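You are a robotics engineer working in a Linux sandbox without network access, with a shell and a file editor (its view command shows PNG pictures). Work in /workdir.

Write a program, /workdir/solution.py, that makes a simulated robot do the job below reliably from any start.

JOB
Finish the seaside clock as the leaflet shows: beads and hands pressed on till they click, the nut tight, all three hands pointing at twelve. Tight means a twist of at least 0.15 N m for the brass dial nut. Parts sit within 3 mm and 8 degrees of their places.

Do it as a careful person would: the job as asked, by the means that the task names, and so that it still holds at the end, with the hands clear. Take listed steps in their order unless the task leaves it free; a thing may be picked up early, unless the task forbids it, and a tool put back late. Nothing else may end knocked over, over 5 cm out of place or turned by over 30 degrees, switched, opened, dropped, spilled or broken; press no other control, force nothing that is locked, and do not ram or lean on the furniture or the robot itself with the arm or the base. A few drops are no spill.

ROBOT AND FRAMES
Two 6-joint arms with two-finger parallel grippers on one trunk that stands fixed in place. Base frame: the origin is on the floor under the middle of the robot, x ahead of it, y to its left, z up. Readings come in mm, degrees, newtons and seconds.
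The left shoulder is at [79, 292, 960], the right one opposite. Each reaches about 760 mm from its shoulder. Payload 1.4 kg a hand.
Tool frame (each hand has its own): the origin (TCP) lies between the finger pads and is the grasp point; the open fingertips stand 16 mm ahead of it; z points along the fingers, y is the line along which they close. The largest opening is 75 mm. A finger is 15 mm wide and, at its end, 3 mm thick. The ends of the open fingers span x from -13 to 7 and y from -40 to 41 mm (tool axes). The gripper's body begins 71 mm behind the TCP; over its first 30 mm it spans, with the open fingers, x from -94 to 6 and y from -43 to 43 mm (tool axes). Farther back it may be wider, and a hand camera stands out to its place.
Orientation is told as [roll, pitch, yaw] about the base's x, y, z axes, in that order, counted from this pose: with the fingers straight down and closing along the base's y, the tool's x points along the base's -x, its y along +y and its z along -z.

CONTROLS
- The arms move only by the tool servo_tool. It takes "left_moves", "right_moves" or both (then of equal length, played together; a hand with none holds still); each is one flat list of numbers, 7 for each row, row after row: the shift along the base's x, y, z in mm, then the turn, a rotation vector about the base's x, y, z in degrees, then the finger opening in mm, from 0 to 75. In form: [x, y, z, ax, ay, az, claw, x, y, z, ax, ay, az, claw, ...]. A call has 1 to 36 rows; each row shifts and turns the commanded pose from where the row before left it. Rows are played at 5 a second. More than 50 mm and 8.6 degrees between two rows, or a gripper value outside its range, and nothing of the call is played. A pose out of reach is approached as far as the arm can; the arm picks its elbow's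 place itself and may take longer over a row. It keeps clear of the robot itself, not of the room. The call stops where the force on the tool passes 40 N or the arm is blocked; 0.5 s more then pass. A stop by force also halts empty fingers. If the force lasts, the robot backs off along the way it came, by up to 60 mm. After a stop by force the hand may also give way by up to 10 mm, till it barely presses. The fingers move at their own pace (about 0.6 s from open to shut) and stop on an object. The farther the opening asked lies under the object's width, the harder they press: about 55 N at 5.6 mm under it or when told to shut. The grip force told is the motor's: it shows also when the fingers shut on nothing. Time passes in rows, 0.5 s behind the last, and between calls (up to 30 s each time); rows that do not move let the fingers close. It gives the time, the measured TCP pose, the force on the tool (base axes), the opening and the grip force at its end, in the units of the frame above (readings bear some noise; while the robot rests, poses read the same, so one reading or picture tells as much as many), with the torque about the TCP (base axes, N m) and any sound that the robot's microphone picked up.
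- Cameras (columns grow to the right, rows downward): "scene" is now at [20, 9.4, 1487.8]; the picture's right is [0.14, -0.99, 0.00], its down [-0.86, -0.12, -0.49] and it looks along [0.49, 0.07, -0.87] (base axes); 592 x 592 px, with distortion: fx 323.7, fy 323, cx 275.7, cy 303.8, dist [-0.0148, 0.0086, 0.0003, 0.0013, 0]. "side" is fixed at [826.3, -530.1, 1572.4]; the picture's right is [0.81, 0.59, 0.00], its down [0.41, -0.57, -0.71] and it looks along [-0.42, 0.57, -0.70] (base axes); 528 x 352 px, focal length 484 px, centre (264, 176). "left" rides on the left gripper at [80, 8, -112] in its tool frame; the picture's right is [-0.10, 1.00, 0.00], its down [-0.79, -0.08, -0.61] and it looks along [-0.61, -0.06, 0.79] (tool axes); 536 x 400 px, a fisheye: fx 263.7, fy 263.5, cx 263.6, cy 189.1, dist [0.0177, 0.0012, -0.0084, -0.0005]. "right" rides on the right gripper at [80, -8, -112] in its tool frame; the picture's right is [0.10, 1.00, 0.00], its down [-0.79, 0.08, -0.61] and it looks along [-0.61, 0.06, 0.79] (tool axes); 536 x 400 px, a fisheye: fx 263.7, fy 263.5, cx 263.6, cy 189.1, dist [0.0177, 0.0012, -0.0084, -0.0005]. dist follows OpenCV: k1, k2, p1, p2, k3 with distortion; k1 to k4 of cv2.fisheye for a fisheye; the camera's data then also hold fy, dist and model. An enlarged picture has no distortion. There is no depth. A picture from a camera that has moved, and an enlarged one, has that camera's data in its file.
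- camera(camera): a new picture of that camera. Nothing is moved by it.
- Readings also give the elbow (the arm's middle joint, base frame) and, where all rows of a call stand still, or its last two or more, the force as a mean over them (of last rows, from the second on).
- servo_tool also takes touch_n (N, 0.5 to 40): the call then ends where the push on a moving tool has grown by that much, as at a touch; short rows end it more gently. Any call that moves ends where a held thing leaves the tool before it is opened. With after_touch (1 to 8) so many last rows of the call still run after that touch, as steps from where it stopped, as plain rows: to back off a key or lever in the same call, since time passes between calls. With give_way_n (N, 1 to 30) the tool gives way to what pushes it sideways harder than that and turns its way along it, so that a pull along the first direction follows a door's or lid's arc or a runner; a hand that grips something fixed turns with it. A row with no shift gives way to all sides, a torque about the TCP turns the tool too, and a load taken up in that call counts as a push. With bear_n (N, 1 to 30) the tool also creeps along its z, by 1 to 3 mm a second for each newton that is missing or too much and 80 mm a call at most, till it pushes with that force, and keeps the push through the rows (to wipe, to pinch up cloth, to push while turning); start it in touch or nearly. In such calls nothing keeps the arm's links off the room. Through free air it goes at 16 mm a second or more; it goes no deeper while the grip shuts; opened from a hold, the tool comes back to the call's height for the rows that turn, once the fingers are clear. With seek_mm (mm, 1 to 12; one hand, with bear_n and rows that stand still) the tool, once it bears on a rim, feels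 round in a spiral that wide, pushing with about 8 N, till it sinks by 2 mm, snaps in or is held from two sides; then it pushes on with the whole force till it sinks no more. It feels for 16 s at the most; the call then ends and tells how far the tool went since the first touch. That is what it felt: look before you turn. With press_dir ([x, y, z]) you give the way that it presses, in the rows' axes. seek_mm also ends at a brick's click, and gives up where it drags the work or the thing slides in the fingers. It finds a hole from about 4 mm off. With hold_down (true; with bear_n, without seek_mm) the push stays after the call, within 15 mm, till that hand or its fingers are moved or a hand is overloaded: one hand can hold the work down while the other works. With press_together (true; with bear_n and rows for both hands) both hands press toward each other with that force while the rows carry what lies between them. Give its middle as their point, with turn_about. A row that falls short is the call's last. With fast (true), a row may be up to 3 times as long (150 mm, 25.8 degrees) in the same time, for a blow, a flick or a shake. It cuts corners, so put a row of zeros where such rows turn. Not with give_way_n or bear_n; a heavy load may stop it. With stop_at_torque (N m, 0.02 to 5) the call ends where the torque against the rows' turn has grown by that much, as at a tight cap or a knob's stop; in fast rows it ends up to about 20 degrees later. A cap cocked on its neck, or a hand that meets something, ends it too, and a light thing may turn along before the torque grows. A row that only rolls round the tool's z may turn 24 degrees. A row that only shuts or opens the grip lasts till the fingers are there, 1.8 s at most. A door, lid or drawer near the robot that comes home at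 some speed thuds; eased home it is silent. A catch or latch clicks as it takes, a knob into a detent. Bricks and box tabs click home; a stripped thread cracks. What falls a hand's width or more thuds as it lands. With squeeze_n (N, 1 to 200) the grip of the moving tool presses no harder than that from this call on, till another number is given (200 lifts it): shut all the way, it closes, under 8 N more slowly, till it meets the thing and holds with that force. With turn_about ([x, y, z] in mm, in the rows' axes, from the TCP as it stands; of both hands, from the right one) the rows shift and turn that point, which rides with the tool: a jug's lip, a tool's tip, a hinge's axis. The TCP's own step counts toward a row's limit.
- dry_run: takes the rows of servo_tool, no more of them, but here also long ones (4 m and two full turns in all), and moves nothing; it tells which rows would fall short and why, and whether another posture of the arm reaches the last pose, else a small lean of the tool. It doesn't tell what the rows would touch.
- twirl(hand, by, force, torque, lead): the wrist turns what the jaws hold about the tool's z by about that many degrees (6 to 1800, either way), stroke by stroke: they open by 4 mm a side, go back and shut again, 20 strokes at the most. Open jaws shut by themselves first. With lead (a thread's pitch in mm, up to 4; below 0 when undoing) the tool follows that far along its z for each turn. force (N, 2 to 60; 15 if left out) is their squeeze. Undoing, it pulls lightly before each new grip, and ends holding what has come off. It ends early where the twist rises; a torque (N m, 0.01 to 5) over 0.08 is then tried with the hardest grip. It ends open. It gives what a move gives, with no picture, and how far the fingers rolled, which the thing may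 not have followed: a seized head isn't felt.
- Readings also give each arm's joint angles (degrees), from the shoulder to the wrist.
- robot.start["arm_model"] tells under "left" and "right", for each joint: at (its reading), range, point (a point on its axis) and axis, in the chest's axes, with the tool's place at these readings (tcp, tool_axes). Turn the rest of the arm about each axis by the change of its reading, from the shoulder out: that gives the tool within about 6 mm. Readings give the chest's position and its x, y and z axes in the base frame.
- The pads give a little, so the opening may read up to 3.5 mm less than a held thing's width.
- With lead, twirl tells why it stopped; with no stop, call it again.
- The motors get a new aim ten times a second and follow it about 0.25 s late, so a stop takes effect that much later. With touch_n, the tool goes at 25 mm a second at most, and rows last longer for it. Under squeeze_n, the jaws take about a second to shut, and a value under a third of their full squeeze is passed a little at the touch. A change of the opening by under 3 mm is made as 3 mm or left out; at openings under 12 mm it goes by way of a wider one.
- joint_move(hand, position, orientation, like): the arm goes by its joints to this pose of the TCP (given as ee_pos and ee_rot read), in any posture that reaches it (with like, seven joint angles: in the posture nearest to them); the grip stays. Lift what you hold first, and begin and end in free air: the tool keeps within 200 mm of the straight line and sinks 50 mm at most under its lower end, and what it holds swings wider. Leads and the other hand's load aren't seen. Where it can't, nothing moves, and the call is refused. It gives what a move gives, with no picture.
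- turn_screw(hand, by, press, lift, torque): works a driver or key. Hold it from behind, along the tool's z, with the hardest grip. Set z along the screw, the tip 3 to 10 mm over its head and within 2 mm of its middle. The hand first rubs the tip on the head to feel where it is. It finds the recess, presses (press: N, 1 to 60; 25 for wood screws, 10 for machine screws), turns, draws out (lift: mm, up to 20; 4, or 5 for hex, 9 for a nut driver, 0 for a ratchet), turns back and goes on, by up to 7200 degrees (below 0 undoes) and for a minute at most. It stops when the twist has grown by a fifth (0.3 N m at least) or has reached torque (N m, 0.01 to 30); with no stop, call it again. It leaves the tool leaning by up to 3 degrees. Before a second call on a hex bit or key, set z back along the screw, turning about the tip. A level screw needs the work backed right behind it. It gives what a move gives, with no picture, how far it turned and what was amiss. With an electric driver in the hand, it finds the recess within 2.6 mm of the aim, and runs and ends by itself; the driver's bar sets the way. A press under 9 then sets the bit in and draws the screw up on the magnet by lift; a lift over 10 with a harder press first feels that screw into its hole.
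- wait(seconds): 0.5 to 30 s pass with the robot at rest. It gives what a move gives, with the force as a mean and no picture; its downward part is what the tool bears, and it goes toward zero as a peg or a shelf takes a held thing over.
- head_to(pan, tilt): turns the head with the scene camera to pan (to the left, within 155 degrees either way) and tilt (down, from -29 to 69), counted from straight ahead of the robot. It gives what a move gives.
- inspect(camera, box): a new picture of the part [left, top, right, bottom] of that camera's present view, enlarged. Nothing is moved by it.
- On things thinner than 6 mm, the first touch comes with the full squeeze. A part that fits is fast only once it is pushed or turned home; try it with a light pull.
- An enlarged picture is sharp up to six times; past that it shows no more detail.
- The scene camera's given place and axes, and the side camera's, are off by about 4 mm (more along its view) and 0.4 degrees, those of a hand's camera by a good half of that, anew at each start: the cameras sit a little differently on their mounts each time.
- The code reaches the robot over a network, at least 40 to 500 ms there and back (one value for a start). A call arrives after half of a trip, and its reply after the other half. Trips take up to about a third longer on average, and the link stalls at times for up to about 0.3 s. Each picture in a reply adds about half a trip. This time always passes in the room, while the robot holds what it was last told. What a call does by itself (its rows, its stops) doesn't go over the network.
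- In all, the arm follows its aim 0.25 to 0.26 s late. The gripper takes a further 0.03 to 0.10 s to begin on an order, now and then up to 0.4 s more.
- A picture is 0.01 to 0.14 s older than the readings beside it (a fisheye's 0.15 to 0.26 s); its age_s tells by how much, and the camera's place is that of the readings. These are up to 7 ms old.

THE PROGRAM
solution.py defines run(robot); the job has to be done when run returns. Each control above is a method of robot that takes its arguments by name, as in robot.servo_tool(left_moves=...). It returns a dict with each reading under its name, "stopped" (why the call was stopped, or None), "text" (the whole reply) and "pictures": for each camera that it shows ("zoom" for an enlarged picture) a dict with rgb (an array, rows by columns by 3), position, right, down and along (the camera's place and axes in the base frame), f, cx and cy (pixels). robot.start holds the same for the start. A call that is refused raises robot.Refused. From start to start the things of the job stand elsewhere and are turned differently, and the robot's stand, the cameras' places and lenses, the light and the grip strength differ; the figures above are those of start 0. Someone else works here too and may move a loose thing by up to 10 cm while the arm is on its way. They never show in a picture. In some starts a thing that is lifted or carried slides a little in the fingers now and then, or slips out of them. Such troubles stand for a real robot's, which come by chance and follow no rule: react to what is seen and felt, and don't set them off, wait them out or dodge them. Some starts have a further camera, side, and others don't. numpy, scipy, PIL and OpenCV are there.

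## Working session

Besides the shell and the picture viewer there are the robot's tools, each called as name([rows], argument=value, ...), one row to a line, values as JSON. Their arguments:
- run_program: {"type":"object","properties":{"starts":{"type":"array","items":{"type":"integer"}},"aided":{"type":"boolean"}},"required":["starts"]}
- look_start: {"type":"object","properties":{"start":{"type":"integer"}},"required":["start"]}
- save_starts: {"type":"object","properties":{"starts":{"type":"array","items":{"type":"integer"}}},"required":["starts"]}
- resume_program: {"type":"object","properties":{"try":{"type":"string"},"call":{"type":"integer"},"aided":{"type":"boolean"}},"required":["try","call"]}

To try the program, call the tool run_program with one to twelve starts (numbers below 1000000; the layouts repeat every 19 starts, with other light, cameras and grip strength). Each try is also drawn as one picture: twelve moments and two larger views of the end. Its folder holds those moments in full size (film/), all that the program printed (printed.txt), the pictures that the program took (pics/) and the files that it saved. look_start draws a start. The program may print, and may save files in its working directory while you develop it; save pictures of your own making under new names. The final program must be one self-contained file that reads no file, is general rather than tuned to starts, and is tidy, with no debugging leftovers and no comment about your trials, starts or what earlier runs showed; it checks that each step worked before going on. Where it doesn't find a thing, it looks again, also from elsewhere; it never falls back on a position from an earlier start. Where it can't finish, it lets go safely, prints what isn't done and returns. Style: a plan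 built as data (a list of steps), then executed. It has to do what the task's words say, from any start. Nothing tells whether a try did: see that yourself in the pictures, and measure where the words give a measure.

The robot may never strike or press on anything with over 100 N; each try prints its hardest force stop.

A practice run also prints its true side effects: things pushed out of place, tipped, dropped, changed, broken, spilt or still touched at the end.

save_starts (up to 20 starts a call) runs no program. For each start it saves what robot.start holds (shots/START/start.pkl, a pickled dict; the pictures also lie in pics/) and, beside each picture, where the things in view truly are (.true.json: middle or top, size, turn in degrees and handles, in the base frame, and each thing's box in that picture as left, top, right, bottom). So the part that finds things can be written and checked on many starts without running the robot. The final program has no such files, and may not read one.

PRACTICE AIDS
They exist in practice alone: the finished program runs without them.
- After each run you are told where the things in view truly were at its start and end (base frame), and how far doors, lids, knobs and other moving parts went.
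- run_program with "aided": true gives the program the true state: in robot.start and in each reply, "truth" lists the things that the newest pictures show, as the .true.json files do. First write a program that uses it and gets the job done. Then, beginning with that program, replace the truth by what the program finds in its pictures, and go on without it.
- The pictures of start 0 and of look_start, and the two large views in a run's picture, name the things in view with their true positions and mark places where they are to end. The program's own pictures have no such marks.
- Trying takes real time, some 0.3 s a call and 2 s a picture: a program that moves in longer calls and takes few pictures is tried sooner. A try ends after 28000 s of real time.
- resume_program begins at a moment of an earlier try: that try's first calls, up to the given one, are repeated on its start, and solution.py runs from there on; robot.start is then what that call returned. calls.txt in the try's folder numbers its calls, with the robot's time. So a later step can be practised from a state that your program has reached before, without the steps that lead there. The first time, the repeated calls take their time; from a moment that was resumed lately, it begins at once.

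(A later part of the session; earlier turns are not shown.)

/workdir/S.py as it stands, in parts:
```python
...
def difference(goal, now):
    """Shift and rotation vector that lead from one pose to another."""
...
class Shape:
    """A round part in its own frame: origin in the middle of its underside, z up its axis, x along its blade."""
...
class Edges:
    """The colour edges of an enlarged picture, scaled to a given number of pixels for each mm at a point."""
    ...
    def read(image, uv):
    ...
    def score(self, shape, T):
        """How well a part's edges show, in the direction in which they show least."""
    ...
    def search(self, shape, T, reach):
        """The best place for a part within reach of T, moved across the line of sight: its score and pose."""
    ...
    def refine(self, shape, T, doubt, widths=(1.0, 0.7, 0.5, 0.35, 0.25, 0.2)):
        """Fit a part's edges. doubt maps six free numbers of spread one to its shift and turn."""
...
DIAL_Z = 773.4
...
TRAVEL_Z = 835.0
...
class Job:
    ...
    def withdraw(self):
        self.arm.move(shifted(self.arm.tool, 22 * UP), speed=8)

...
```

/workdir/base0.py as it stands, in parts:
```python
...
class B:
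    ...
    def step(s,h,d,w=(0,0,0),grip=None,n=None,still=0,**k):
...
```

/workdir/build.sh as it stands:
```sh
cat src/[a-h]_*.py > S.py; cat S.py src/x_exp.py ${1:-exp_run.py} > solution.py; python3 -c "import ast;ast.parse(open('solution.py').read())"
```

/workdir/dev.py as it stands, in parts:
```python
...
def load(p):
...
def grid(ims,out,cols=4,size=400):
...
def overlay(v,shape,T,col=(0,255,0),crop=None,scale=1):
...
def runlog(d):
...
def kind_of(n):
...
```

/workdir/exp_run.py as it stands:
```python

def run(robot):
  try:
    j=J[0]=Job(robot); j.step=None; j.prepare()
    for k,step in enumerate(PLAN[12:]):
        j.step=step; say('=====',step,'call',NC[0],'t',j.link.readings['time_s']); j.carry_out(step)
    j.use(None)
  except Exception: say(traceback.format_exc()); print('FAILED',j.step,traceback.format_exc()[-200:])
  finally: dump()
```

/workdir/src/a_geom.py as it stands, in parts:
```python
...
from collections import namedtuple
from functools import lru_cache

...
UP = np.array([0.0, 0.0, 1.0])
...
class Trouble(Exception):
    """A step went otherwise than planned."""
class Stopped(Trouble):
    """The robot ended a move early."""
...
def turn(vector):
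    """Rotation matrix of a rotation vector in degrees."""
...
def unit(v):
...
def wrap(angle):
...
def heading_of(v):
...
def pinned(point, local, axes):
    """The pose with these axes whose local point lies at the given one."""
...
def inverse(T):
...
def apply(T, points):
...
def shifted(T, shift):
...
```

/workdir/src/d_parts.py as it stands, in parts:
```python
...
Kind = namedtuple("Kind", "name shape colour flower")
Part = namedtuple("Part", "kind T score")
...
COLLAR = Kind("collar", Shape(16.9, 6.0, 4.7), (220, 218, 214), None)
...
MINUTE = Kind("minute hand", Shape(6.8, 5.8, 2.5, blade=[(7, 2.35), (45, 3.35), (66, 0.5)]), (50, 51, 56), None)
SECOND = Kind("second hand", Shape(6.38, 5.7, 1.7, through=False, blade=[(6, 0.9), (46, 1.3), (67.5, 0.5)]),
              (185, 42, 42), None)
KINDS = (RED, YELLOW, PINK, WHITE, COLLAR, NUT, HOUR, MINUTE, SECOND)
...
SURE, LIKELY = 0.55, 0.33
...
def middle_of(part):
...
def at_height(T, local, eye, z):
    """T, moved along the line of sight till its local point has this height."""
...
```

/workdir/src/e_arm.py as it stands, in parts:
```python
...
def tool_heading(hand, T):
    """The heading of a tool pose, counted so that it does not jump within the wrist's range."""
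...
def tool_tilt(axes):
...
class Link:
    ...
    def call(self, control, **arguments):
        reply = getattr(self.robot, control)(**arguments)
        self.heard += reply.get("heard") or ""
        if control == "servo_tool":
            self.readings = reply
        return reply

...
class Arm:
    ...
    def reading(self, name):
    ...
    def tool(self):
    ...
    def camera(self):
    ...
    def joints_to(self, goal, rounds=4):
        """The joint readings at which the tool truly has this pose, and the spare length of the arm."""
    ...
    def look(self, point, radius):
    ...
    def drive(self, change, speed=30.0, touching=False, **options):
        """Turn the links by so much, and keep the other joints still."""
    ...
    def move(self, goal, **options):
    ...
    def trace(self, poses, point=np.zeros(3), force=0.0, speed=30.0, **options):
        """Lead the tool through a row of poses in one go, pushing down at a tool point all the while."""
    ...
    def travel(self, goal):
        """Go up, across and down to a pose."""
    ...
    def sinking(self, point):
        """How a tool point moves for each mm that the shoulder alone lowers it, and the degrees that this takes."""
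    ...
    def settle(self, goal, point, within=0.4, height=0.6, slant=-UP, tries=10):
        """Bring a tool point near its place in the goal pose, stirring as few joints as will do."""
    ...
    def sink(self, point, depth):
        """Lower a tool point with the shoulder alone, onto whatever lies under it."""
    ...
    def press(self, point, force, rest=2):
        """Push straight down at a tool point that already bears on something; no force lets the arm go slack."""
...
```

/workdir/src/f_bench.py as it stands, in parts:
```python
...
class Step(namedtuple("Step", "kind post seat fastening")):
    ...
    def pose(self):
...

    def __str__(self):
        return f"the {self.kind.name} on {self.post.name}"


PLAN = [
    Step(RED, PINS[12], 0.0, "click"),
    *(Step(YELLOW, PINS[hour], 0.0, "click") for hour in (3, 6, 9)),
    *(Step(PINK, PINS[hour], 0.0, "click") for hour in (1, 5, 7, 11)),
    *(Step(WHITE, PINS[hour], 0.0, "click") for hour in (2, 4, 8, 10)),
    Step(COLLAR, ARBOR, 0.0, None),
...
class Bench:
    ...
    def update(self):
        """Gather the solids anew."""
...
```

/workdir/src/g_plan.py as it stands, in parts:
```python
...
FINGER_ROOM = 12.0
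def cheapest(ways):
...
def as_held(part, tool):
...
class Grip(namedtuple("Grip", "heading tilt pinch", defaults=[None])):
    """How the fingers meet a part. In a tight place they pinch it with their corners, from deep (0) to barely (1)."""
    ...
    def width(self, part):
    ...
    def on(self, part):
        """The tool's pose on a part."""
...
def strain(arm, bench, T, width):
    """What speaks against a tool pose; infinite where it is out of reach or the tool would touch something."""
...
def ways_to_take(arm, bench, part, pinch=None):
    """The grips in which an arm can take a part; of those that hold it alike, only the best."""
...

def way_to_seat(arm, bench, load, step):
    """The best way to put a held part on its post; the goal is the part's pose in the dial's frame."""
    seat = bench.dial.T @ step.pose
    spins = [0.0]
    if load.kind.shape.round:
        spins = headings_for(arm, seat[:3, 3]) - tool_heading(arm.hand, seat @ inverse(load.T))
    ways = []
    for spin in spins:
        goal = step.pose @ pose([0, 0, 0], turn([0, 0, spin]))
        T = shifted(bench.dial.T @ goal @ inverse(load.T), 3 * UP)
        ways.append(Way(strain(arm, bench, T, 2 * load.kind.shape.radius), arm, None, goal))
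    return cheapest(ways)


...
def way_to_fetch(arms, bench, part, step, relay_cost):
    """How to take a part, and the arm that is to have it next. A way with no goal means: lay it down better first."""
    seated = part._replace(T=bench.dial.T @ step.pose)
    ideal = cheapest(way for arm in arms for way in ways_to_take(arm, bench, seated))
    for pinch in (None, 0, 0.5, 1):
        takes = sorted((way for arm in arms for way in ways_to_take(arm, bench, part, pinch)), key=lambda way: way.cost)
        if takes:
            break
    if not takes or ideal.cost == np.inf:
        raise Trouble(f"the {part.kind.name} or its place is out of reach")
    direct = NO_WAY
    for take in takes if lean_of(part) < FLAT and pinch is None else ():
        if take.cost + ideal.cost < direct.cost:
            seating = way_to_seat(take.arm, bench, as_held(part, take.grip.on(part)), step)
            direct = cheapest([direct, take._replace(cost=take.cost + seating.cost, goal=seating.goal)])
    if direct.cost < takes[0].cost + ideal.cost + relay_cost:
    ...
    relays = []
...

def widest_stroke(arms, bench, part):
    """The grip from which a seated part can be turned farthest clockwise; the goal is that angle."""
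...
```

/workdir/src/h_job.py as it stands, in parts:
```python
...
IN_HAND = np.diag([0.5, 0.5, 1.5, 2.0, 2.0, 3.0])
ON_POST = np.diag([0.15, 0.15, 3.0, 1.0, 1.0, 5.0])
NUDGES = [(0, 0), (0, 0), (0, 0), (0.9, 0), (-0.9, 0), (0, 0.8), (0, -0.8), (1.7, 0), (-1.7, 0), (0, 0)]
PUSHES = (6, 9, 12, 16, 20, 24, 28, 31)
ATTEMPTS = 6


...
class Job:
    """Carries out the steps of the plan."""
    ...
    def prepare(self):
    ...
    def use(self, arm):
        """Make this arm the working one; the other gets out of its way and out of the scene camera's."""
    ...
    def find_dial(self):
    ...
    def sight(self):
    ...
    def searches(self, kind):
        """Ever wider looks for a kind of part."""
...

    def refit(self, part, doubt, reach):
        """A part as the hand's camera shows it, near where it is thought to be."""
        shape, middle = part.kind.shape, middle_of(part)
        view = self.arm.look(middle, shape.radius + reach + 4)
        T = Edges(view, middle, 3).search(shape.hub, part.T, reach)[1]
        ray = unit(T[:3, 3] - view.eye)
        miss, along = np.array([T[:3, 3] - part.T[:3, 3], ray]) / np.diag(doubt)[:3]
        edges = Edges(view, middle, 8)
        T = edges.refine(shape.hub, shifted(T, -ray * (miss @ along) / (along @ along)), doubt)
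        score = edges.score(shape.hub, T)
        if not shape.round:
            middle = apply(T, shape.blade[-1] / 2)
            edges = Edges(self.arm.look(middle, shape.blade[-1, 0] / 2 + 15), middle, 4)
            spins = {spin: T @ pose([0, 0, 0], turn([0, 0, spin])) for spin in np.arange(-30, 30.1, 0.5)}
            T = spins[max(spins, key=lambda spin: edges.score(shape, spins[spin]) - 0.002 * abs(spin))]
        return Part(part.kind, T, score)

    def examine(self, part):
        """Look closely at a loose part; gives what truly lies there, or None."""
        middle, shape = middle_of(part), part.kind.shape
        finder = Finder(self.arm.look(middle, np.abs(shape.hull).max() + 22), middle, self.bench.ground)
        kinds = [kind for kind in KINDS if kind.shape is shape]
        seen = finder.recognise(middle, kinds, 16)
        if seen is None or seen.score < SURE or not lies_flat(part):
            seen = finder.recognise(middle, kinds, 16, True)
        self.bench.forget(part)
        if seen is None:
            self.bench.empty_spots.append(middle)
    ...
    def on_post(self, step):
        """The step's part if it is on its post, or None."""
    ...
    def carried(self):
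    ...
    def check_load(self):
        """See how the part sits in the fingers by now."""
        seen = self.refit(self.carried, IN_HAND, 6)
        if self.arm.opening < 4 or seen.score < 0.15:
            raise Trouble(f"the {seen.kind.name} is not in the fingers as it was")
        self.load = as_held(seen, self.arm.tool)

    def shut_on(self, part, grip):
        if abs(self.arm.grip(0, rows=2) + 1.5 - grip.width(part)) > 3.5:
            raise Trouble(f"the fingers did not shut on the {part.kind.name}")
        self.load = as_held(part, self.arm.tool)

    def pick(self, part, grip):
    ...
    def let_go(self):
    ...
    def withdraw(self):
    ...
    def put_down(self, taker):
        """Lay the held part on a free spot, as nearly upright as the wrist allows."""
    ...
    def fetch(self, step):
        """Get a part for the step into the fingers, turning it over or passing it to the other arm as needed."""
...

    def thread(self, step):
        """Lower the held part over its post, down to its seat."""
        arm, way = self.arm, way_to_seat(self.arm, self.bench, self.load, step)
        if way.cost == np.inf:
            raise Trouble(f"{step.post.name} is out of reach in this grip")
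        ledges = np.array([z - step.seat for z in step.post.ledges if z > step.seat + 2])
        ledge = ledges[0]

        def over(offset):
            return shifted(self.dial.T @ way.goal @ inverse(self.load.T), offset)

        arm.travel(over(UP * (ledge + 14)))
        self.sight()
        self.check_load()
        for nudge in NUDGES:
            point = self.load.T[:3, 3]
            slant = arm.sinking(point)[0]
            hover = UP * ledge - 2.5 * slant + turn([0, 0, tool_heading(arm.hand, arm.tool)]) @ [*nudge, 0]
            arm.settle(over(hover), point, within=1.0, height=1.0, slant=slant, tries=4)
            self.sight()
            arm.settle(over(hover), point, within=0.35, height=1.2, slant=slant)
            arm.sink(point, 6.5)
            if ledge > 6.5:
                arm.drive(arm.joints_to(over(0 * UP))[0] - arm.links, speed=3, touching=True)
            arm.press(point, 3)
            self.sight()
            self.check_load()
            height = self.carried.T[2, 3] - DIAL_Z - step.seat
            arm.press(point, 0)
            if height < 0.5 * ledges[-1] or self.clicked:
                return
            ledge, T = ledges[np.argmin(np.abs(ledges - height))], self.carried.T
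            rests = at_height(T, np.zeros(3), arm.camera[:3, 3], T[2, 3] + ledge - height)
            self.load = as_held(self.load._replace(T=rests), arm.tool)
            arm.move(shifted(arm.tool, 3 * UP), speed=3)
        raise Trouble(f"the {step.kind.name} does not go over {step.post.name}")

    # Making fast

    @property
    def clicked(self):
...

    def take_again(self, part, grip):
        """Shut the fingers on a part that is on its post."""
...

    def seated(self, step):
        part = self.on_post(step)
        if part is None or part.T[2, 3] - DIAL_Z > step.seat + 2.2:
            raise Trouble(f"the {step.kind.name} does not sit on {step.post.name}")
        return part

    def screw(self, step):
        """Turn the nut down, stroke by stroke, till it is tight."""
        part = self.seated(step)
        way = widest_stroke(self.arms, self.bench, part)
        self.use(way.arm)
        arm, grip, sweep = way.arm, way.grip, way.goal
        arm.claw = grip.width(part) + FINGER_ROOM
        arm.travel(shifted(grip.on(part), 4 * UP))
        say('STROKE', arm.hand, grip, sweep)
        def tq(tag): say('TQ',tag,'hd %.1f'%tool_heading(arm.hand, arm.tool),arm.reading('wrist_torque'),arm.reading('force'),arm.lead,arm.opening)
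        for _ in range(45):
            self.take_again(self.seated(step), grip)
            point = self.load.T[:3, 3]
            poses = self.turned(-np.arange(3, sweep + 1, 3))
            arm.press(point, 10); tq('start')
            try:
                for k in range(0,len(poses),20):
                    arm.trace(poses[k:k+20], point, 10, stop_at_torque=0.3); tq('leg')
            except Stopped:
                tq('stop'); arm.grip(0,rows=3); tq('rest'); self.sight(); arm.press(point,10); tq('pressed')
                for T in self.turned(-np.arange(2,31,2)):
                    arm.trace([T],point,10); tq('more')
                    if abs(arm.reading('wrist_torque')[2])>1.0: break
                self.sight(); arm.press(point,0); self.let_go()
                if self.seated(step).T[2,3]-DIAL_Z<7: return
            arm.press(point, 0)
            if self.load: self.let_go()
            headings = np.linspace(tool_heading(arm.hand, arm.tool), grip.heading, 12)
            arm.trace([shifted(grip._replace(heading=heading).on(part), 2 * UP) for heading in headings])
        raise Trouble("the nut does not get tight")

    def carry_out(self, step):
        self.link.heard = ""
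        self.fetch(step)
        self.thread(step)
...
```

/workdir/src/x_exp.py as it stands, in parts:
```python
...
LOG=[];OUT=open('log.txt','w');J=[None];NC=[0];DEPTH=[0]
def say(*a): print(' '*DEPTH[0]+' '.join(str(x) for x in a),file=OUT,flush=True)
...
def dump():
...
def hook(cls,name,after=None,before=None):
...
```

```bash
cd /workdir && cp -r src src_018 && python3 - <<'E'
import re
def sub(f,a,b):
    s=open(f).read(); assert s.count(a)==1,(f,a,s.count(a)); open(f,'w').write(s.replace(a,b))
def between(f,a,b,new):
    s=open(f).read(); i=s.index(a); j=s.index(b,i) if b else len(s); open(f,'w').write(s[:i]+new+s[j:])
sub('src/d_parts.py','''SECOND = Kind("second hand", Shape(6.38, 5.7, 1.7, through=False, blade=[(6, 0.9), (46, 1.3), (67.5, 0.5)]),
              (185, 42, 42), None)''','''SECOND = Kind("second hand", Shape(6.42, 7.0, 1.7, through=False, seam=3.4, chamfer=1.1,
                                   blade=[(6, 0.9), (46, 1.3), (67.5, 0.5)]), (185, 42, 42), None)''')
sub('src/e_arm.py','''        reply = getattr(self.robot, control)(**arguments)
''','''        try:
            reply = getattr(self.robot, control)(**arguments)
        except self.robot.Refused as refusal:
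            raise Stopped(f"{control} was refused: {refusal}") from refusal
''')
f='src/h_job.py'
between(f,'    def refit(self','    def examine(','''    def refit(self, part, doubt, reach):
        """A part as the hand's camera shows it, near where it is thought to be."""
        hub, middle = part.kind.shape.hub, middle_of(part)
        view = self.arm.look(middle, hub.radius + reach + 4)
        coarse, fine, fits = Edges(view, middle, 3), Edges(view, middle, 8), []
        for span in (0.6, reach):
            T = coarse.search(hub, part.T, span)[1]
            ray = unit(T[:3, 3] - view.eye)
            miss, along = np.array([T[:3, 3] - part.T[:3, 3], ray]) / np.diag(doubt)[:3]
            T = fine.refine(hub, shifted(T, -ray * (miss @ along) / (along @ along)), doubt)
            fits.append(Part(part.kind, T, (coarse.score(hub, T) + fine.score(hub, T)) / 2))
        return max(fits, key=lambda fit: fit.score)

    def off_twelve(self, part):
        """By how many degrees a part's blade points to the left of twelve, as seen between the wide open fingers."""
        shape = part.kind.shape
        if shape.round:
            return 0.0
        self.arm.grip(72, rows=3)
        middle = apply(part.T, shape.blade[-1] / 2)
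        edges = Edges(self.arm.look(middle, shape.blade[-1, 0] / 2 + 15), middle, 4)
        poses = [pose(part.T[:3, 3], turn([0, 0, self.dial.heading + spin]) @ turn([0, droop, 0]))
                 for spin in np.arange(-40, 40.1, 0.5) for droop in (0, 2, 4)]
        T = max(poses, key=lambda T: edges.search(shape, T, 0.3)[0])
        return wrap(heading_of(edges.refine(shape, T, ON_POST)[:3, 0]) - self.dial.heading)

''')
sub(f,'''            raise Trouble(f"the fingers did not shut on the {part.kind.name}")
        self.load = as_held(part, self.arm.tool)
''','''            raise Trouble(f"the fingers did not shut on the {part.kind.name}")
''')
sub(f,'''        if self.arm.opening < 4 or seen.score < 0.15:
            raise Trouble(f"the {seen.kind.name} is not in the fingers as it was")
        self.load = as_held(seen, self.arm.tool)
''','''        if self.arm.opening < 4:
            raise Trouble(f"the {seen.kind.name} has slipped from the fingers")
        if seen.score < LIKELY:
            middle, across = middle_of(self.carried), self.arm.tool[:3, 1]
            tipped = [self.carried._replace(T=pinned(middle, middle, turn(across * angle)) @ self.carried.T)
                      for angle in (-30, -15, 15, 30)]
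            seen = max([seen] + [self.refit(part, IN_HAND, 6) for part in tipped], key=lambda fit: fit.score)
        if seen.score > 0.2:
            self.load = as_held(seen, self.arm.tool)
        return seen.score > 0.2
''')
sub(f,'"""See how the part sits in the fingers by now."""','"""See how the part sits in the fingers by now; tells whether it shows."""')
between(f,'    def thread(self','    # Making fast','''    def thread(self, step):
        """Lower the held part over its post, down to its seat, and let go of it."""
        arm, way = self.arm, way_to_seat(self.arm, self.bench, self.load, step)
        if way.cost == np.inf:
            raise Trouble(f"{step.post.name} is out of reach in this grip")
        ledges = np.array([z - step.seat for z in step.post.ledges if z > step.seat + 2])
        ledge = ledges[0]

        def over(offset):
            return shifted(self.dial.T @ way.goal @ inverse(self.load.T), offset)

        def check():
            self.sight()
            if not self.check_load() or strain(arm, self.bench, over(6 * UP), 2 * step.kind.shape.radius) == np.inf:
                raise Trouble(f"the {step.kind.name} has shifted in the fingers")

        arm.travel(over(UP * (ledge + 14)))
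        check()
        for nudge in NUDGES:
            point = self.load.T[:3, 3]
            slant = arm.sinking(point)[0]
            hover = UP * ledge - 2.5 * slant + turn([0, 0, tool_heading(arm.hand, arm.tool)]) @ [*nudge, 0]
            arm.settle(over(hover), point, within=1.0, height=1.0, slant=slant, tries=4)
            self.sight()
            arm.settle(over(hover), point, within=0.35, height=1.2, slant=slant)
            arm.sink(point, 6.5)
            if ledge > 6.5:
                arm.drive(arm.joints_to(over(0 * UP))[0] - arm.links, speed=3, touching=True)
            arm.press(point, 3)
            check()
            height = step.gap(self.carried)
            arm.press(point, 0)
            if height < max(0.5 * ledges[-1], 1.9) or self.clicked:
                return self.let_go()
            ledge, T = ledges[np.argmin(np.abs(ledges - height))], self.carried.T
            rests = at_height(T, np.zeros(3), arm.camera[:3, 3], T[2, 3] + ledge - height)
            self.load = as_held(self.load._replace(T=rests), arm.tool)
            arm.move(shifted(arm.tool, 3 * UP), speed=3)
        raise Trouble(f"the {step.kind.name} does not go over {step.post.name}")

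''')
between(f,'    def take_again(self',None,'''    def seated(self, step):
        part = self.on_post(step)
        if part is None or step.gap(part) > SEATED:
            raise Trouble(f"the {step.kind.name} does not sit on {step.post.name}")
        return part

    def take_again(self, part, grip):
        """Shut the fingers on a part that is on its post; gives the part as they hold it."""
        if not any(self.arm.settle(grip.on(part), grip.point, within=slack, height=0.8 * slack, tries=6)
                   for slack in (1.0, 1.2, 1.5)):
            raise Trouble(f"the fingers do not get round the {part.kind.name}")
        self.shut_on(part, grip)
        return as_held(part, self.arm.tool)

    def turned(self, angles):
        """The tool's pose, turned clockwise about the arbor by each of these angles."""
        axis = self.dial.centre
        return [pinned(axis, axis, turn([0, 0, -angle])) @ self.arm.tool for angle in angles]

    def click(self, step):
        """Point the part at twelve if it has a blade, and press it home, harder and harder, till it clicks."""
        arm = self.arm
        for attempt in range(7):
            part = self.seated(step)
            askew = self.off_twelve(part)
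            if self.clicked and abs(askew) < 5:
                return
            point = self.take_again(part, Grip(tool_heading(arm.hand, arm.tool), tool_tilt(arm.tool))).T[:3, 3]
            if abs(askew) > min(2 + 0.7 * attempt, 5):
                arm.trace(self.turned(np.linspace(0, askew, int(abs(askew) / 2) + 2)[1:]))
            else:
                for force in itertools.takewhile(lambda _: not self.clicked, PUSHES):
                    arm.press(point, force)
                arm.press(point, 0)
            self.let_go()
        raise Trouble(f"the {step.kind.name} did not click in its place")

    def stroke(self, point, sweep):
        """Turn the held nut by this angle or till it is tight; gives the greatest twist that it took."""
        arm, first = self.arm, tool_heading(self.arm.hand, self.arm.tool)
        poses, twist = self.turned(np.arange(3, sweep + 1, 3)), 0.0
        arm.press(point, NUT_PUSH)
        try:
            arm.trace(poses, point, NUT_PUSH, stop_at_torque=TIGHT)
        except Stopped:
            self.sight()
            poses = self.turned(np.arange(2, min(sweep - first + tool_heading(arm.hand, arm.tool), 50), 2))
            arm.press(point, NUT_PUSH)
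            for T in itertools.takewhile(lambda _: twist < TIGHT + 0.1, poses):
                arm.trace([T], point, NUT_PUSH)
                twist = max(twist, arm.reading("wrist_torque")[2])
        arm.press(point, 0)
        self.let_go()
        return twist

    def screw(self, step):
        """Turn the nut down onto the collar, stroke by stroke, till it is tight."""
        part = self.seated(step)
        _, arm, grip, sweep = widest_stroke(self.arms, self.bench, part)
        self.use(arm)
        arm.claw = grip.width(part) + FINGER_ROOM
        arm.travel(shifted(grip.on(part), 4 * UP))
        for _ in range(3600 // sweep):
            twist = self.stroke(self.take_again(self.seated(step), grip).T[:3, 3], sweep)
            if twist > TIGHT and self.seated(step).T[2, 3] < DIAL_Z + COLLAR.shape.height + 0.8:
                return
            headings = np.linspace(tool_heading(arm.hand, arm.tool), grip.heading, 12)
            arm.trace([shifted(grip._replace(heading=heading).on(part), 2 * UP) for heading in headings])
        raise Trouble("the nut does not get tight")

    # Whole steps

    def resume(self, step):
        """Seat a part that an earlier attempt left on its post; tells whether there is one."""
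        seat = Part(step.kind, self.dial.T @ step.pose, 0.0)
        way = way_to_reach(self.arms, self.bench, seat)
        self.use(way.arm)
        self.arm.claw = way.grip.width(seat) + FINGER_ROOM
        self.arm.travel(shifted(way.grip.on(seat), UP * (step.post.ledges[0] - step.seat + 14)))
        part = self.on_post(step)
        if part and step.gap(part) > SEATED:
            self.load = self.take_again(part, way.grip)
            self.withdraw()
            self.thread(step)
        return part is not None

    def carry_out(self, step, again):
        if not (again and self.resume(step)):
            self.link.heard = ""
            self.fetch(step)
            self.thread(step)
        if step.fastening:
            getattr(self, step.fastening)(step)
        self.withdraw()
        self.bench.fitted.append(as_held(self.seated(step), self.dial.T))
        self.bench.update()

    def recover(self):
        """Get the working hand clear and empty, and look at the bench anew."""
        arm = self.arm
        if arm and self.bench:
            if self.clicked or not self.load or arm.opening < 4:
                self.let_go()
            self.withdraw()
        if self.bench:
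            self.use(None)
            self.find_dial()
            self.bench.empty_spots.clear()
            next(self.searches(None))
        if self.load:
            self.use(arm)
            self.put_down(arm)

    def persist(self, action):
        """Do something, and again after setting things right where it goes wrong."""
        for attempt in range(ATTEMPTS):
            try:
                if attempt:
                    self.recover()
                return action(attempt > 0)
            except Trouble:
                if attempt == ATTEMPTS - 1:
                    raise

    def stand_clear(self):
        """End with empty hands, away from the clock."""
        self.persist(lambda _: self.use(None))


def run(robot):
    job, steps = Job(robot), list(PLAN)
    try:
        job.persist(lambda _: job.prepare())
        while steps:
            job.persist(lambda again: job.carry_out(steps[0], again))
            del steps[0]
        job.persist(lambda _: job.use(None))
        print("The clock is finished.")
    except Trouble as trouble:
        print(f"Stopped: {trouble}. Not done: {'; '.join(map(str, steps)) or 'moving the arm away'}.")
        with suppress(Trouble):
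            job.recover()
            job.use(None)
''')
between(f,'    def stand_clear','\ndef run(','')
sub(f,'ATTEMPTS = 6\n','''SEATED = 2.4
NUT_PUSH = 10.0
# The twist asked for, and room for the wrist's own friction.
TIGHT = 0.15 + 0.1
ATTEMPTS = 8
''')
sub('src/a_geom.py','from functools','from contextlib import suppress\nfrom functools')
sub('src/f_bench.py','''    def __str__(self):''','''    def gap(self, part):
        """How far a part is above the seat."""
        return part.T[2, 3] - DIAL_Z - self.seat

    def __str__(self):''')
f='src/g_plan.py'
sub(f,'''def way_to_seat(''','''def way_to_reach(arms, bench, part):
    """The best grip on a part that is in its place on the dial."""
    way = cheapest(way for arm in arms for way in ways_to_take(arm, bench, part))
    if way.cost == np.inf:
        raise Trouble(f"the place of the {part.kind.name} is out of reach")
    return way


def way_to_seat(''')
sub(f,'''    seated = part._replace(T=bench.dial.T @ step.pose)
    ideal = cheapest(way for arm in arms for way in ways_to_take(arm, bench, seated))
''','''    ideal = way_to_reach(arms, bench, part._replace(T=bench.dial.T @ step.pose))
''')
sub(f,'''    if not takes or ideal.cost == np.inf:
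        raise Trouble(f"the {part.kind.name} or its place is out of reach")''','''    if not takes:
        raise Trouble(f"the {part.kind.name} is out of reach")''')
E
cat > ed.py <<'E'
def sub(f,a,b):
    f='src/'+f; s=open(f).read(); assert s.count(a)==1,(f,a,s.count(a)); open(f,'w').write(s.replace(a,b))
def between(f,a,b,new):
    f='src/'+f; s=open(f).read(); i=s.index(a); j=s.index(b,i) if b else len(s); open(f,'w').write(s[:i]+new+s[j:])
E
tail -60 src/h_job.py
```

```text
        part = self.on_post(step)
        if part and step.gap(part) > SEATED:
            self.load = self.take_again(part, way.grip)
            self.withdraw()
            self.thread(step)
        return part is not None

    def carry_out(self, step, again):
        if not (again and self.resume(step)):
            self.link.heard = ""
            self.fetch(step)
            self.thread(step)
        if step.fastening:
            getattr(self, step.fastening)(step)
        self.withdraw()
        self.bench.fitted.append(as_held(self.seated(step), self.dial.T))
        self.bench.update()

    def recover(self):
        """Get the working hand clear and empty, and look at the bench anew."""
        arm = self.arm
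        if arm and self.bench:
            if self.clicked or not self.load or arm.opening < 4:
                self.let_go()
            self.withdraw()
        if self.bench:
            self.use(None)
            self.find_dial()
            self.bench.empty_spots.clear()
            next(self.searches(None))
        if self.load:
            self.use(arm)
            self.put_down(arm)

    def persist(self, action):
        """Do something, and again after setting things right where it goes wrong."""
        for attempt in range(ATTEMPTS):
            try:
                if attempt:
                    self.recover()
                return action(attempt > 0)
            except Trouble:
                if attempt == ATTEMPTS - 1:
                    raise


def run(robot):
    job, steps = Job(robot), list(PLAN)
    try:
        job.persist(lambda _: job.prepare())
        while steps:
            job.persist(lambda again: job.carry_out(steps[0], again))
            del steps[0]
        job.persist(lambda _: job.use(None))
        print("The clock is finished.")
    except Trouble as trouble:
        print(f"Stopped: {trouble}. Not done: {'; '.join(map(str, steps)) or 'moving the arm away'}.")
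        with suppress(Trouble):
            job.recover()
            job.use(None)
```

```bash
cd /workdir && python3 - <<'E'
from ed import *
f='h_job.py'
between(f,'        def check():','        for nudge in NUDGES','''        arm.travel(over(UP * (ledge + 14)))
        self.sight()
        if not self.check_load() or strain(arm, self.bench, over(4 * UP), 2 * step.kind.shape.radius) == np.inf:
            raise Trouble(f"the {step.kind.name} has shifted in the fingers")
''')
sub(f,'''            check()
''','''            self.sight()
            self.check_load()
''')
sub(f,'''        self.arm.move(shifted(self.arm.tool, 22 * UP), speed=8)''','''        self.arm.move(shifted(self.arm.tool, np.clip(TRAVEL_Z + 10 - self.arm.tool[2, 3], 0, 22) * UP), speed=8)''')
E
cat > exp_run.py <<'E'

def _logged(name):
    f=getattr(Job,name)
    def g(j,*a):
        J[0]=j
        if name=='carry_out': j.step=a[0]; say('=====',a[0],'AGAIN' if a[1] else '','call',NC[0],'t',j.link.readings['time_s'])
        try: return f(j,*a)
        except Trouble as e:
            say('TROUBLE',name,str(e)[:150],'| call',NC[0],'pic',len(LOG)-1,'|',' '.join(x.name for x in traceback.extract_tb(e.__traceback__) if x.name!='g')); raise
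    setattr(Job,name,g)
for n in ('prepare','carry_out','recover'): _logged(n)
def _off(r,b,j,p):
    if not p.kind.shape.round:
        LOG[-1].update(kind=p.kind.name,T=pose(p.T[:3,3],turn([0,0,j.dial.heading+r])),T0=p.T,dial=j.dial.T); say('off_twelve',len(LOG)-1,'%.1f'%r)
hook(Job,'off_twelve',_off)
hook(Job,'stroke',lambda r,b,*a:say('twist',r) if r else 0)
_run=run
def run(robot):
  try: _run(robot)
  except Exception: say(traceback.format_exc()); print('CRASH',traceback.format_exc()[-200:])
  finally: say('END call',NC[0],'cpu %.0f'%time.process_time()); dump()
E
cat > exp_hands.py <<'E'
PLAN[:]=[PLAN[12],PLAN[13]]+PLAN[14:]
E
cat exp_run.py exp_hands.py > exp2.py; sh build.sh; cat > t8.py <<'E'
from dev import *
from S import *
import time
np.set_printoptions(suppress=True,precision=2,linewidth=200)
L=runlog('018_start5')
class A:
    def grip(s,*a,**k): pass
    def look(s,*a): return s.v
class D: heading=0.0
j=Job.__new__(Job); j.arm=A(); j.dial=D()
for k in (134,138,142,146,162,166,170):
    j.arm.v=L[k]['v']; t=time.time(); print(k,j.off_twelve(Part(kind_of(L[k]['kind']),L[k]['T'],0)),time.time()-t)
for k in (172,174,176,179,183,46,106):
    j.arm.v=L[k]['v']; p=j.refit(Part(kind_of(L[k]['kind']),L[k]['T0'],0),IN_HAND,6); print(k,p.score,difference(p.T,L[k]['T0']))
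E
python3 t8.py
```

```text
134 -0.1572612166031604 0.39209508895874023
138 -4.172570840839768 0.38527464866638184
142 -5.797733688193489 0.3944540023803711
146 -4.464371553480191 0.39638447761535645
162 -0.8336510590643229 0.4454996585845947
166 -0.047446530899492245 0.44335126876831055
170 1.0817711797726588 0.4379267692565918
172 0.5056378282602785 [ 0.05 -0.46 -0.32  1.66  4.12  0.01]
174 0.5089685060529934 [ 0.11 -0.03 -0.38  1.74  3.83  0.01]
176 0.529609882300857 [-0.23 -0.33 -0.8   3.37  1.96  0.  ]
179 0.4518099275236501 [ 0.01  0.29 -1.    3.2   2.14 -0.01]
183 0.33729676337136594 [-0.06  0.26 -0.93  2.19  3.03  0.26]
46 0.45117184776886676 [-0.09 -0.06  0.38  0.1   0.64 -0.01]
106 0.43412395915972696 [ 0.03 -0.08  0.49 -0.96 -0.03  0.  ]
```

```bash
cd /workdir && cat > t8.py <<'E'
from dev import *
from S import *
np.set_printoptions(suppress=True,precision=1,linewidth=200)
L=runlog('018_start5'); ims=[]
for h,c,s in [(7,1.1,3.4),(7,1.1,0),(7,1.1,3.8),(7,.9,3.8),(6.8,.9,3.8),(6.8,1.1,3.8),(6.4,0,3.8),(6.2,0,3.8)]:
    sh=Shape(6.42,h,1.7,through=False,chamfer=c,seam=s); out=[]
    for k in (172,176,179,183):
        e=L[k]; T=pose(e['T0'][:3,3])
        ed=Edges(e['v'],T[:3,3],8); T2=ed.refine(sh,Edges(e['v'],T[:3,3],3).search(sh,T,2)[1],np.diag([1,1,1,2,2,2]))
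        out.append('%.2f %s'%(ed.score(sh,T2),difference(T2,T)[:5]))
        if (h,c,s)==(7,1.1,3.8) and k in(172,179): ims.append(overlay(e['v'],sh,T2,crop=1.5,scale=2))
    print(h,c,s,*out)
grid(ims,'pics/g.png',2,600)
E
python3 t8.py
```

```text
7 1.1 3.4 0.58 [ 0.8 -0.8 -0.2 -0.8 -1.2] 0.55 [-0.1 -0.3 -0.3 -1.2 -1.5] 0.55 [-0.2  0.4 -0.4 -1.  -1.3] 0.48 [-0.4  0.4 -0.2 -1.6 -1.5]
7 1.1 0 0.61 [ 0.8 -0.8 -0.2 -0.9 -1.6] 0.59 [-0.2 -0.3 -0.3 -1.4 -1.7] 0.56 [-0.2  0.4 -0.4 -1.1 -1.5] 0.49 [-0.4  0.4 -0.2 -1.6 -1.6]
7 1.1 3.8 0.59 [ 0.8 -0.8 -0.2 -0.9 -1.5] 0.57 [-0.2 -0.3 -0.3 -1.4 -1.7] 0.55 [-0.2  0.4 -0.4 -1.1 -1.4] 0.48 [-0.5  0.4 -0.2 -1.6 -1.5]
7 0.9 3.8 0.54 [ 0.7 -0.7 -0.3 -0.2  0.1] 0.57 [-0.2 -0.3 -0.3 -0.7 -0.2] 0.54 [-0.2  0.4 -0.4 -0.5 -0.1] 0.47 [-0.5  0.4 -0.3 -1.  -0.3]
6.8 0.9 3.8 0.55 [ 0.4 -0.6  0.1 -0.3 -0.3] 0.56 [-0.5 -0.1 -0.  -0.7 -0.6] 0.54 [-0.7  0.6 -0.  -0.5 -0.3] 0.49 [-0.9  0.6  0.1 -1.  -0.6]
6.8 1.1 3.8 0.59 [ 0.4 -0.6  0.2 -1.1 -1.6] 0.55 [-0.5 -0.2  0.1 -1.6 -1.8] 0.55 [-0.7  0.6  0.  -1.3 -1.5] 0.49 [-0.9  0.6  0.2 -1.7 -1.7]
6.4 0 3.8 0.56 [ 0.3 -0.5 -0.   0.8  1.9] 0.42 [-0.3 -0.3 -0.3  1.8  0.6] 0.51 [-0.4  0.4 -0.4  0.9  0.5] 0.38 [-0.5  0.3 -0.3  1.2  0.2]
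6.2 0 3.8 0.55 [ 0.1 -0.5  0.2  0.2  1.4] 0.35 [-0.4 -0.3 -0.1  1.7  0.1] 0.52 [-0.6  0.5 -0.1  0.7  0. ] 0.35 [-0.6  0.4 -0.1  0.9 -0.5]
```

View /workdir/pics/g.png

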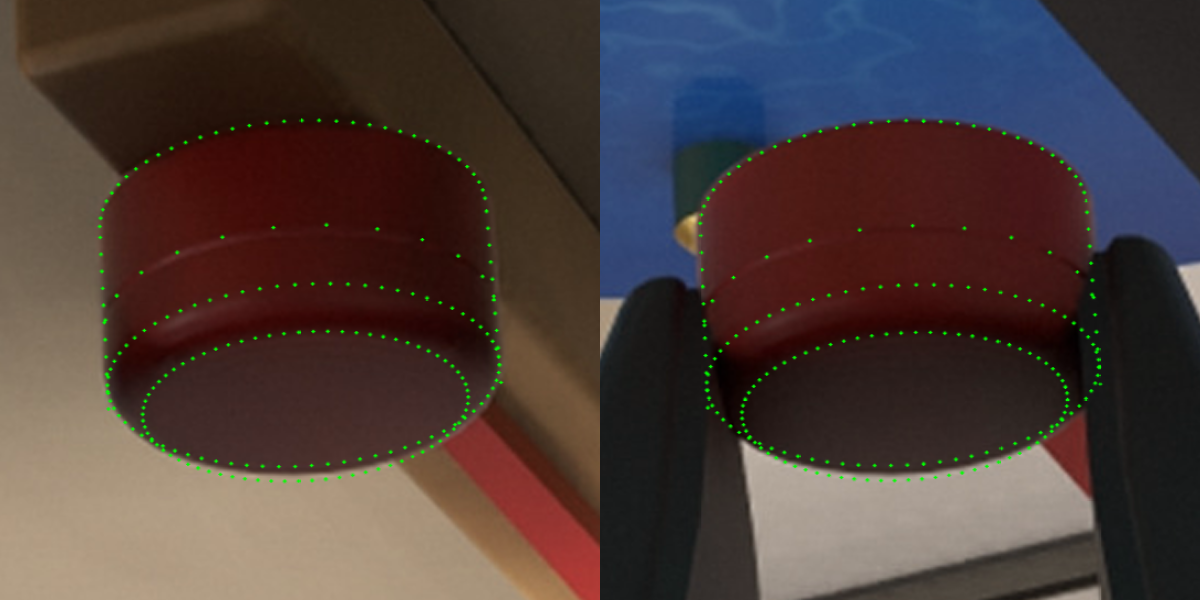

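```bash
cd /workdir && python3 - <<'E'
from ed import *
sub('d_parts.py','Shape(6.42, 7.0, 1.7, through=False, seam=3.4, chamfer=1.1,','Shape(6.48, 6.9, 1.7, through=False, seam=3.9, chamfer=0.9,')
E
sh build.sh; cat > lint.py <<'E'
import ast,sys,builtins,re
src=open('S.py').read(); t=ast.parse(src)
import S
names=set(dir(S))|set(dir(builtins))
def bound(n):
    b=set()
    for x in ast.walk(n):
        if isinstance(x,ast.Name) and not isinstance(x.ctx,ast.Load): b.add(x.id)
        if isinstance(x,ast.arg): b.add(x.arg)
        if isinstance(x,(ast.FunctionDef,ast.ClassDef)): b.add(x.name)
        if isinstance(x,ast.ExceptHandler) and x.name: b.add(x.name)
    return b
fs=[f for n in t.body for f in ([n] if isinstance(n,ast.FunctionDef) else [m for m in n.body if isinstance(m,ast.FunctionDef)] if isinstance(n,ast.ClassDef) else [])]
for f in fs:
    b=bound(f); loads={x.id for x in ast.walk(f) if isinstance(x,ast.Name) and isinstance(x.ctx,ast.Load)}
    for x in loads-b-names: print('undefined',f.name,x)
    for x in b-loads-{f.name,'_','self'}: print('unused local',f.name,x)
for w in {f.name for f in fs}|{n for n in dir(S) if not n.startswith('__')}|set(re.findall(r'self\.(\w+)',src)):
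    if len(re.findall(r'\b%s\b'%w,src))<2 and not w.startswith('__'): print('once',w)
for i,l in enumerate(src.split('\n')):
    if len(l)>120: print('long',i+1,len(l))
E
python3 lint.py
```

```text
unused local search w
unused local search h
unused local spot_dial count
once run
long 705 123
long 1256 122
long 1486 125
```

run_program(starts=[38,42,45,46])

```text
start 38: the program ran to its end; ended at 1644 s after 1293 calls; force stops 0; side effects: none; picture: runs/019_start38/film.png
truly, at the start (base frame, mm): white dial collar middle [273.0, 404.0, 761.0], turned -82.0 degrees; red flower bead middle [407.0, -160.0, 757.0], turned -82.0 degrees; pink flower bead middle [355.0, -27.0, 757.0], turned -65.0 degrees; white flower bead middle [456.0, -44.0, 757.0], turned -82.0 degrees; yellow flower bead middle [302.0, -253.0, 746.0], turned 39.0 degrees; white flower bead middle [392.0, -53.0, 757.0], turned -82.0 degrees; pink flower bead middle [505.0, -87.0, 757.0], turned -175.0 degrees; yellow flower bead middle [522.0, -8.0, 757.0], turned 152.0 degrees; pink flower bead middle [385.0, -119.0, 757.0], turned 171.0 degrees; white flower bead middle [319.0, -129.0, 757.0], turned -80.0 degrees; yellow flower bead middle [286.0, -76.0, 757.0], turned 147.0 degrees; white flower bead middle [451.0, -212.0, 746.0], turned 70.0 degrees; pink flower bead middle [385.0, 0.0, 757.0], turned -82.0 degrees; brass dial nut middle [257.0, 253.0, 755.0], turned 163.0 degrees; hour hand middle [382.0, 444.0, 762.0], turned -82.0 degrees; minute hand middle [402.0, 381.0, 762.0], turned -82.0 degrees
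truly, at the end (base frame, mm): white dial collar middle [413.0, 152.0, 776.0], turned -161.0 degrees; red flower bead middle [489.0, 163.0, 779.0], turned -32.0 degrees; pink flower bead middle [352.0, 104.0, 779.0], turned -46.0 degrees; white flower bead middle [460.0, 91.0, 779.0], turned -56.0 degrees; yellow flower bead middle [402.0, 228.0, 779.0], turned 94.0 degrees; white flower bead middle [384.0, 80.0, 779.0], turned -69.0 degrees; pink flower bead middle [473.0, 199.0, 779.0], turned -134.0 degrees; yellow flower bead middle [424.0, 76.0, 779.0], turned 163.0 degrees; pink flower bead middle [341.0, 181.0, 779.0], turned -159.0 degrees; white flower bead middle [365.0, 212.0, 779.0], turned -37.0 degrees; yellow flower bead middle [337.0, 141.0, 779.0], turned 177.0 degrees; white flower bead middle [442.0, 223.0, 779.0], turned 120.0 degrees; pink flower bead middle [484.0, 123.0, 779.0], turned -32.0 degrees; brass dial nut middle [413.0, 152.0, 783.0], turned 150.0 degrees; hour hand middle [432.0, 155.0, 790.0], turned -80.0 degrees; minute hand middle [442.0, 156.0, 797.0], turned -82.0 degrees
Stopped: the left arm was stopped: left hand out of reach, approached as far as the arm can. Not done: the second hand on the arbor.

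start 42: the program ran to its end; ended at 593 s after 542 calls; force stops 0; side effects: none; picture: runs/019_start42/film.png
truly, at the start (base frame, mm): white dial collar middle [430.0, 323.0, 761.0], turned -102.0 degrees; red flower bead middle [327.0, -263.0, 757.0], turned -14.0 degrees; pink flower bead middle [296.0, -83.0, 757.0], turned -106.0 degrees; white flower bead middle [463.0, -179.0, 757.0], turned 74.0 degrees; yellow flower bead middle [251.0, -245.0, 757.0], turned -78.0 degrees; white flower bead middle [386.0, -148.0, 757.0], turned -102.0 degrees; pink flower bead middle [496.0, -226.0, 757.0], turned -56.0 degrees; yellow flower bead middle [523.0, -134.0, 757.0], turned 89.0 degrees; pink flower bead middle [382.0, -197.0, 757.0], turned 113.0 degrees; white flower bead middle [322.0, -202.0, 757.0], turned -167.0 degrees; yellow flower bead middle [326.0, -155.0, 757.0], turned 19.0 degrees; white flower bead middle [409.0, -309.0, 746.0], turned -31.0 degrees; pink flower bead middle [433.0, -77.0, 757.0], turned 170.0 degrees; brass dial nut middle [390.0, 274.0, 755.0], turned -84.0 degrees; hour hand middle [547.0, 323.0, 762.0], turned -102.0 degrees; minute hand middle [543.0, 258.0, 762.0], turned -102.0 degrees
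truly, at the end (base frame, mm): white dial collar middle [430.0, 323.0, 761.0], turned -102.0 degrees; red flower bead middle [551.0, 20.0, 779.0], turned -16.0 degrees; pink flower bead middle [402.0, 13.0, 779.0], turned -107.0 degrees; white flower bead middle [463.0, -179.0, 757.0], turned 74.0 degrees; yellow flower bead middle [492.0, 112.0, 779.0], turned 9.0 degrees; white flower bead middle [386.0, -148.0, 757.0], turned -102.0 degrees; pink flower bead middle [533.0, -15.0, 779.0], turned -64.0 degrees; yellow flower bead middle [459.0, -39.0, 779.0], turned 136.0 degrees; pink flower bead middle [419.0, 88.0, 779.0], turned 131.0 degrees; white flower bead middle [322.0, -202.0, 757.0], turned -167.0 degrees; yellow flower bead middle [400.0, 53.0, 779.0], turned 34.0 degrees; white flower bead middle [409.0, -309.0, 746.0], turned -31.0 degrees; pink flower bead middle [364.0, -47.0, 757.0], turned -143.0 degrees; brass dial nut middle [390.0, 274.0, 755.0], turned -84.0 degrees; hour hand middle [547.0, 323.0, 762.0], turned -102.0 degrees; minute hand middle [543.0, 258.0, 762.0], turned -102.0 degrees
Stopped: the right arm was stopped: right hand out of reach, approached as far as the arm can. Not done: the pink bead on the pin at 11; the white bead on the pin at 2; the white bead on the pin at 4; the white bead on the pin at 8; the white bead on the pin at 10; the collar on the arbor; the nut on the arbor; the hour hand on the arbor; the minute hand on the arbor; the second hand on the arbor.

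start 45: the program ran to its end; ended at 1994 s after 1673 calls; force stops 3, the hardest at 44 N; side effects: none; picture: runs/019_start45/film.png
truly, at the start (base frame, mm): white dial collar middle [414.0, 177.0, 761.0], turned -99.0 degrees; red flower bead middle [362.0, -474.0, 746.0], turned 136.0 degrees; pink flower bead middle [315.0, -232.0, 757.0], turned -24.0 degrees; white flower bead middle [524.0, -307.0, 757.0], turned -118.0 degrees; yellow flower bead middle [267.0, -415.0, 757.0], turned -164.0 degrees; white flower bead middle [420.0, -308.0, 757.0], turned 139.0 degrees; pink flower bead middle [495.0, -391.0, 757.0], turned 125.0 degrees; yellow flower bead middle [491.0, -278.0, 757.0], turned -7.0 degrees; pink flower bead middle [388.0, -349.0, 757.0], turned -99.0 degrees; white flower bead middle [319.0, -400.0, 757.0], turned 2.0 degrees; yellow flower bead middle [281.0, -300.0, 757.0], turned -99.0 degrees; white flower bead middle [427.0, -439.0, 757.0], turned 23.0 degrees; pink flower bead middle [395.0, -268.0, 757.0], turned 77.0 degrees; brass dial nut middle [396.0, 130.0, 755.0], turned -125.0 degrees; hour hand middle [530.0, 184.0, 762.0], turned -99.0 degrees; minute hand middle [530.0, 118.0, 762.0], turned -99.0 degrees
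truly, at the end (base frame, mm): white dial collar middle [486.0, -110.0, 776.0], turned -111.0 degrees; red flower bead middle [561.0, -120.0, 779.0], turned 156.0 degrees; pink flower bead middle [413.0, -139.0, 779.0], turned -9.0 degrees; white flower bead middle [514.0, -181.0, 779.0], turned -101.0 degrees; yellow flower bead middle [495.0, -33.0, 779.0], turned -72.0 degrees; white flower bead middle [438.0, -170.0, 779.0], turned 163.0 degrees; pink flower bead middle [556.0, -81.0, 779.0], turned 133.0 degrees; yellow flower bead middle [474.0, -186.0, 779.0], turned 6.0 degrees; pink flower bead middle [424.0, -62.0, 779.0], turned -54.0 degrees; white flower bead middle [456.0, -38.0, 779.0], turned 60.0 degrees; yellow flower bead middle [408.0, -99.0, 779.0], turned -97.0 degrees; white flower bead middle [532.0, -49.0, 779.0], turned 73.0 degrees; pink flower bead middle [546.0, -157.0, 779.0], turned 100.0 degrees; brass dial nut middle [485.0, -110.0, 783.0], turned -156.0 degrees; hour hand middle [504.0, -112.0, 790.0], turned -97.0 degrees; minute hand middle [514.0, -114.0, 797.0], turned -98.0 degrees
Stopped: the right arm was stopped: stopped in row 2 (right hand): the force on the tool passed its limit at 44 N (the readings are from after the stop); the commanded pose is now the measured one. Not done: the second hand on the arbor.

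start 46: the program ran to its end; ended at 1796 s after 1325 calls; force stops 0; side effects: none; picture: runs/019_start46/film.png
truly, at the start (base frame, mm): white dial collar middle [291.0, 349.0, 761.0], turned -80.0 degrees; red flower bead middle [420.0, -243.0, 757.0], turned -51.0 degrees; pink flower bead middle [304.0, -103.0, 757.0], turned 110.0 degrees; white flower bead middle [536.0, -111.0, 757.0], turned 98.0 degrees; yellow flower bead middle [474.0, -274.0, 746.0], turned -42.0 degrees; white flower bead middle [459.0, -104.0, 757.0], turned -28.0 degrees; pink flower bead middle [556.0, -166.0, 757.0], turned 70.0 degrees; yellow flower bead middle [502.0, -20.0, 757.0], turned 15.0 degrees; pink flower bead middle [471.0, -155.0, 757.0], turned -143.0 degrees; white flower bead middle [360.0, -195.0, 757.0], turned -80.0 degrees; yellow flower bead middle [292.0, -184.0, 746.0], turned 176.0 degrees; white flower bead middle [577.0, -234.0, 746.0], turned 151.0 degrees; pink flower bead middle [430.0, -28.0, 757.0], turned -26.0 degrees; brass dial nut middle [235.0, 298.0, 755.0], turned -56.0 degrees; hour hand middle [398.0, 395.0, 762.0], turned -80.0 degrees; minute hand middle [420.0, 333.0, 762.0], turned -80.0 degrees
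truly, at the end (base frame, mm): white dial collar middle [436.0, 105.0, 776.0], turned -147.0 degrees; red flower bead middle [511.0, 121.0, 779.0], turned -15.0 degrees; pink flower bead middle [379.0, 53.0, 779.0], turned 119.0 degrees; white flower bead middle [412.0, 31.0, 779.0], turned 118.0 degrees; yellow flower bead middle [361.0, 88.0, 779.0], turned 9.0 degrees; white flower bead middle [488.0, 48.0, 779.0], turned -15.0 degrees; pink flower bead middle [493.0, 156.0, 779.0], turned 107.0 degrees; yellow flower bead middle [452.0, 29.0, 779.0], turned 22.0 degrees; pink flower bead middle [362.0, 128.0, 779.0], turned -122.0 degrees; white flower bead middle [384.0, 161.0, 779.0], turned -58.0 degrees; yellow flower bead middle [419.0, 180.0, 779.0], turned 98.0 degrees; white flower bead middle [459.0, 178.0, 779.0], turned -41.0 degrees; pink flower bead middle [509.0, 81.0, 779.0], turned 23.0 degrees; brass dial nut middle [436.0, 105.0, 783.0], turned -140.0 degrees; hour hand middle [454.0, 109.0, 790.0], turned -76.0 degrees; minute hand middle [464.0, 113.0, 797.0], turned -74.0 degrees
Stopped: the left arm was stopped: left hand out of reach, approached as far as the arm can. Not done: the second hand on the arbor.
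```

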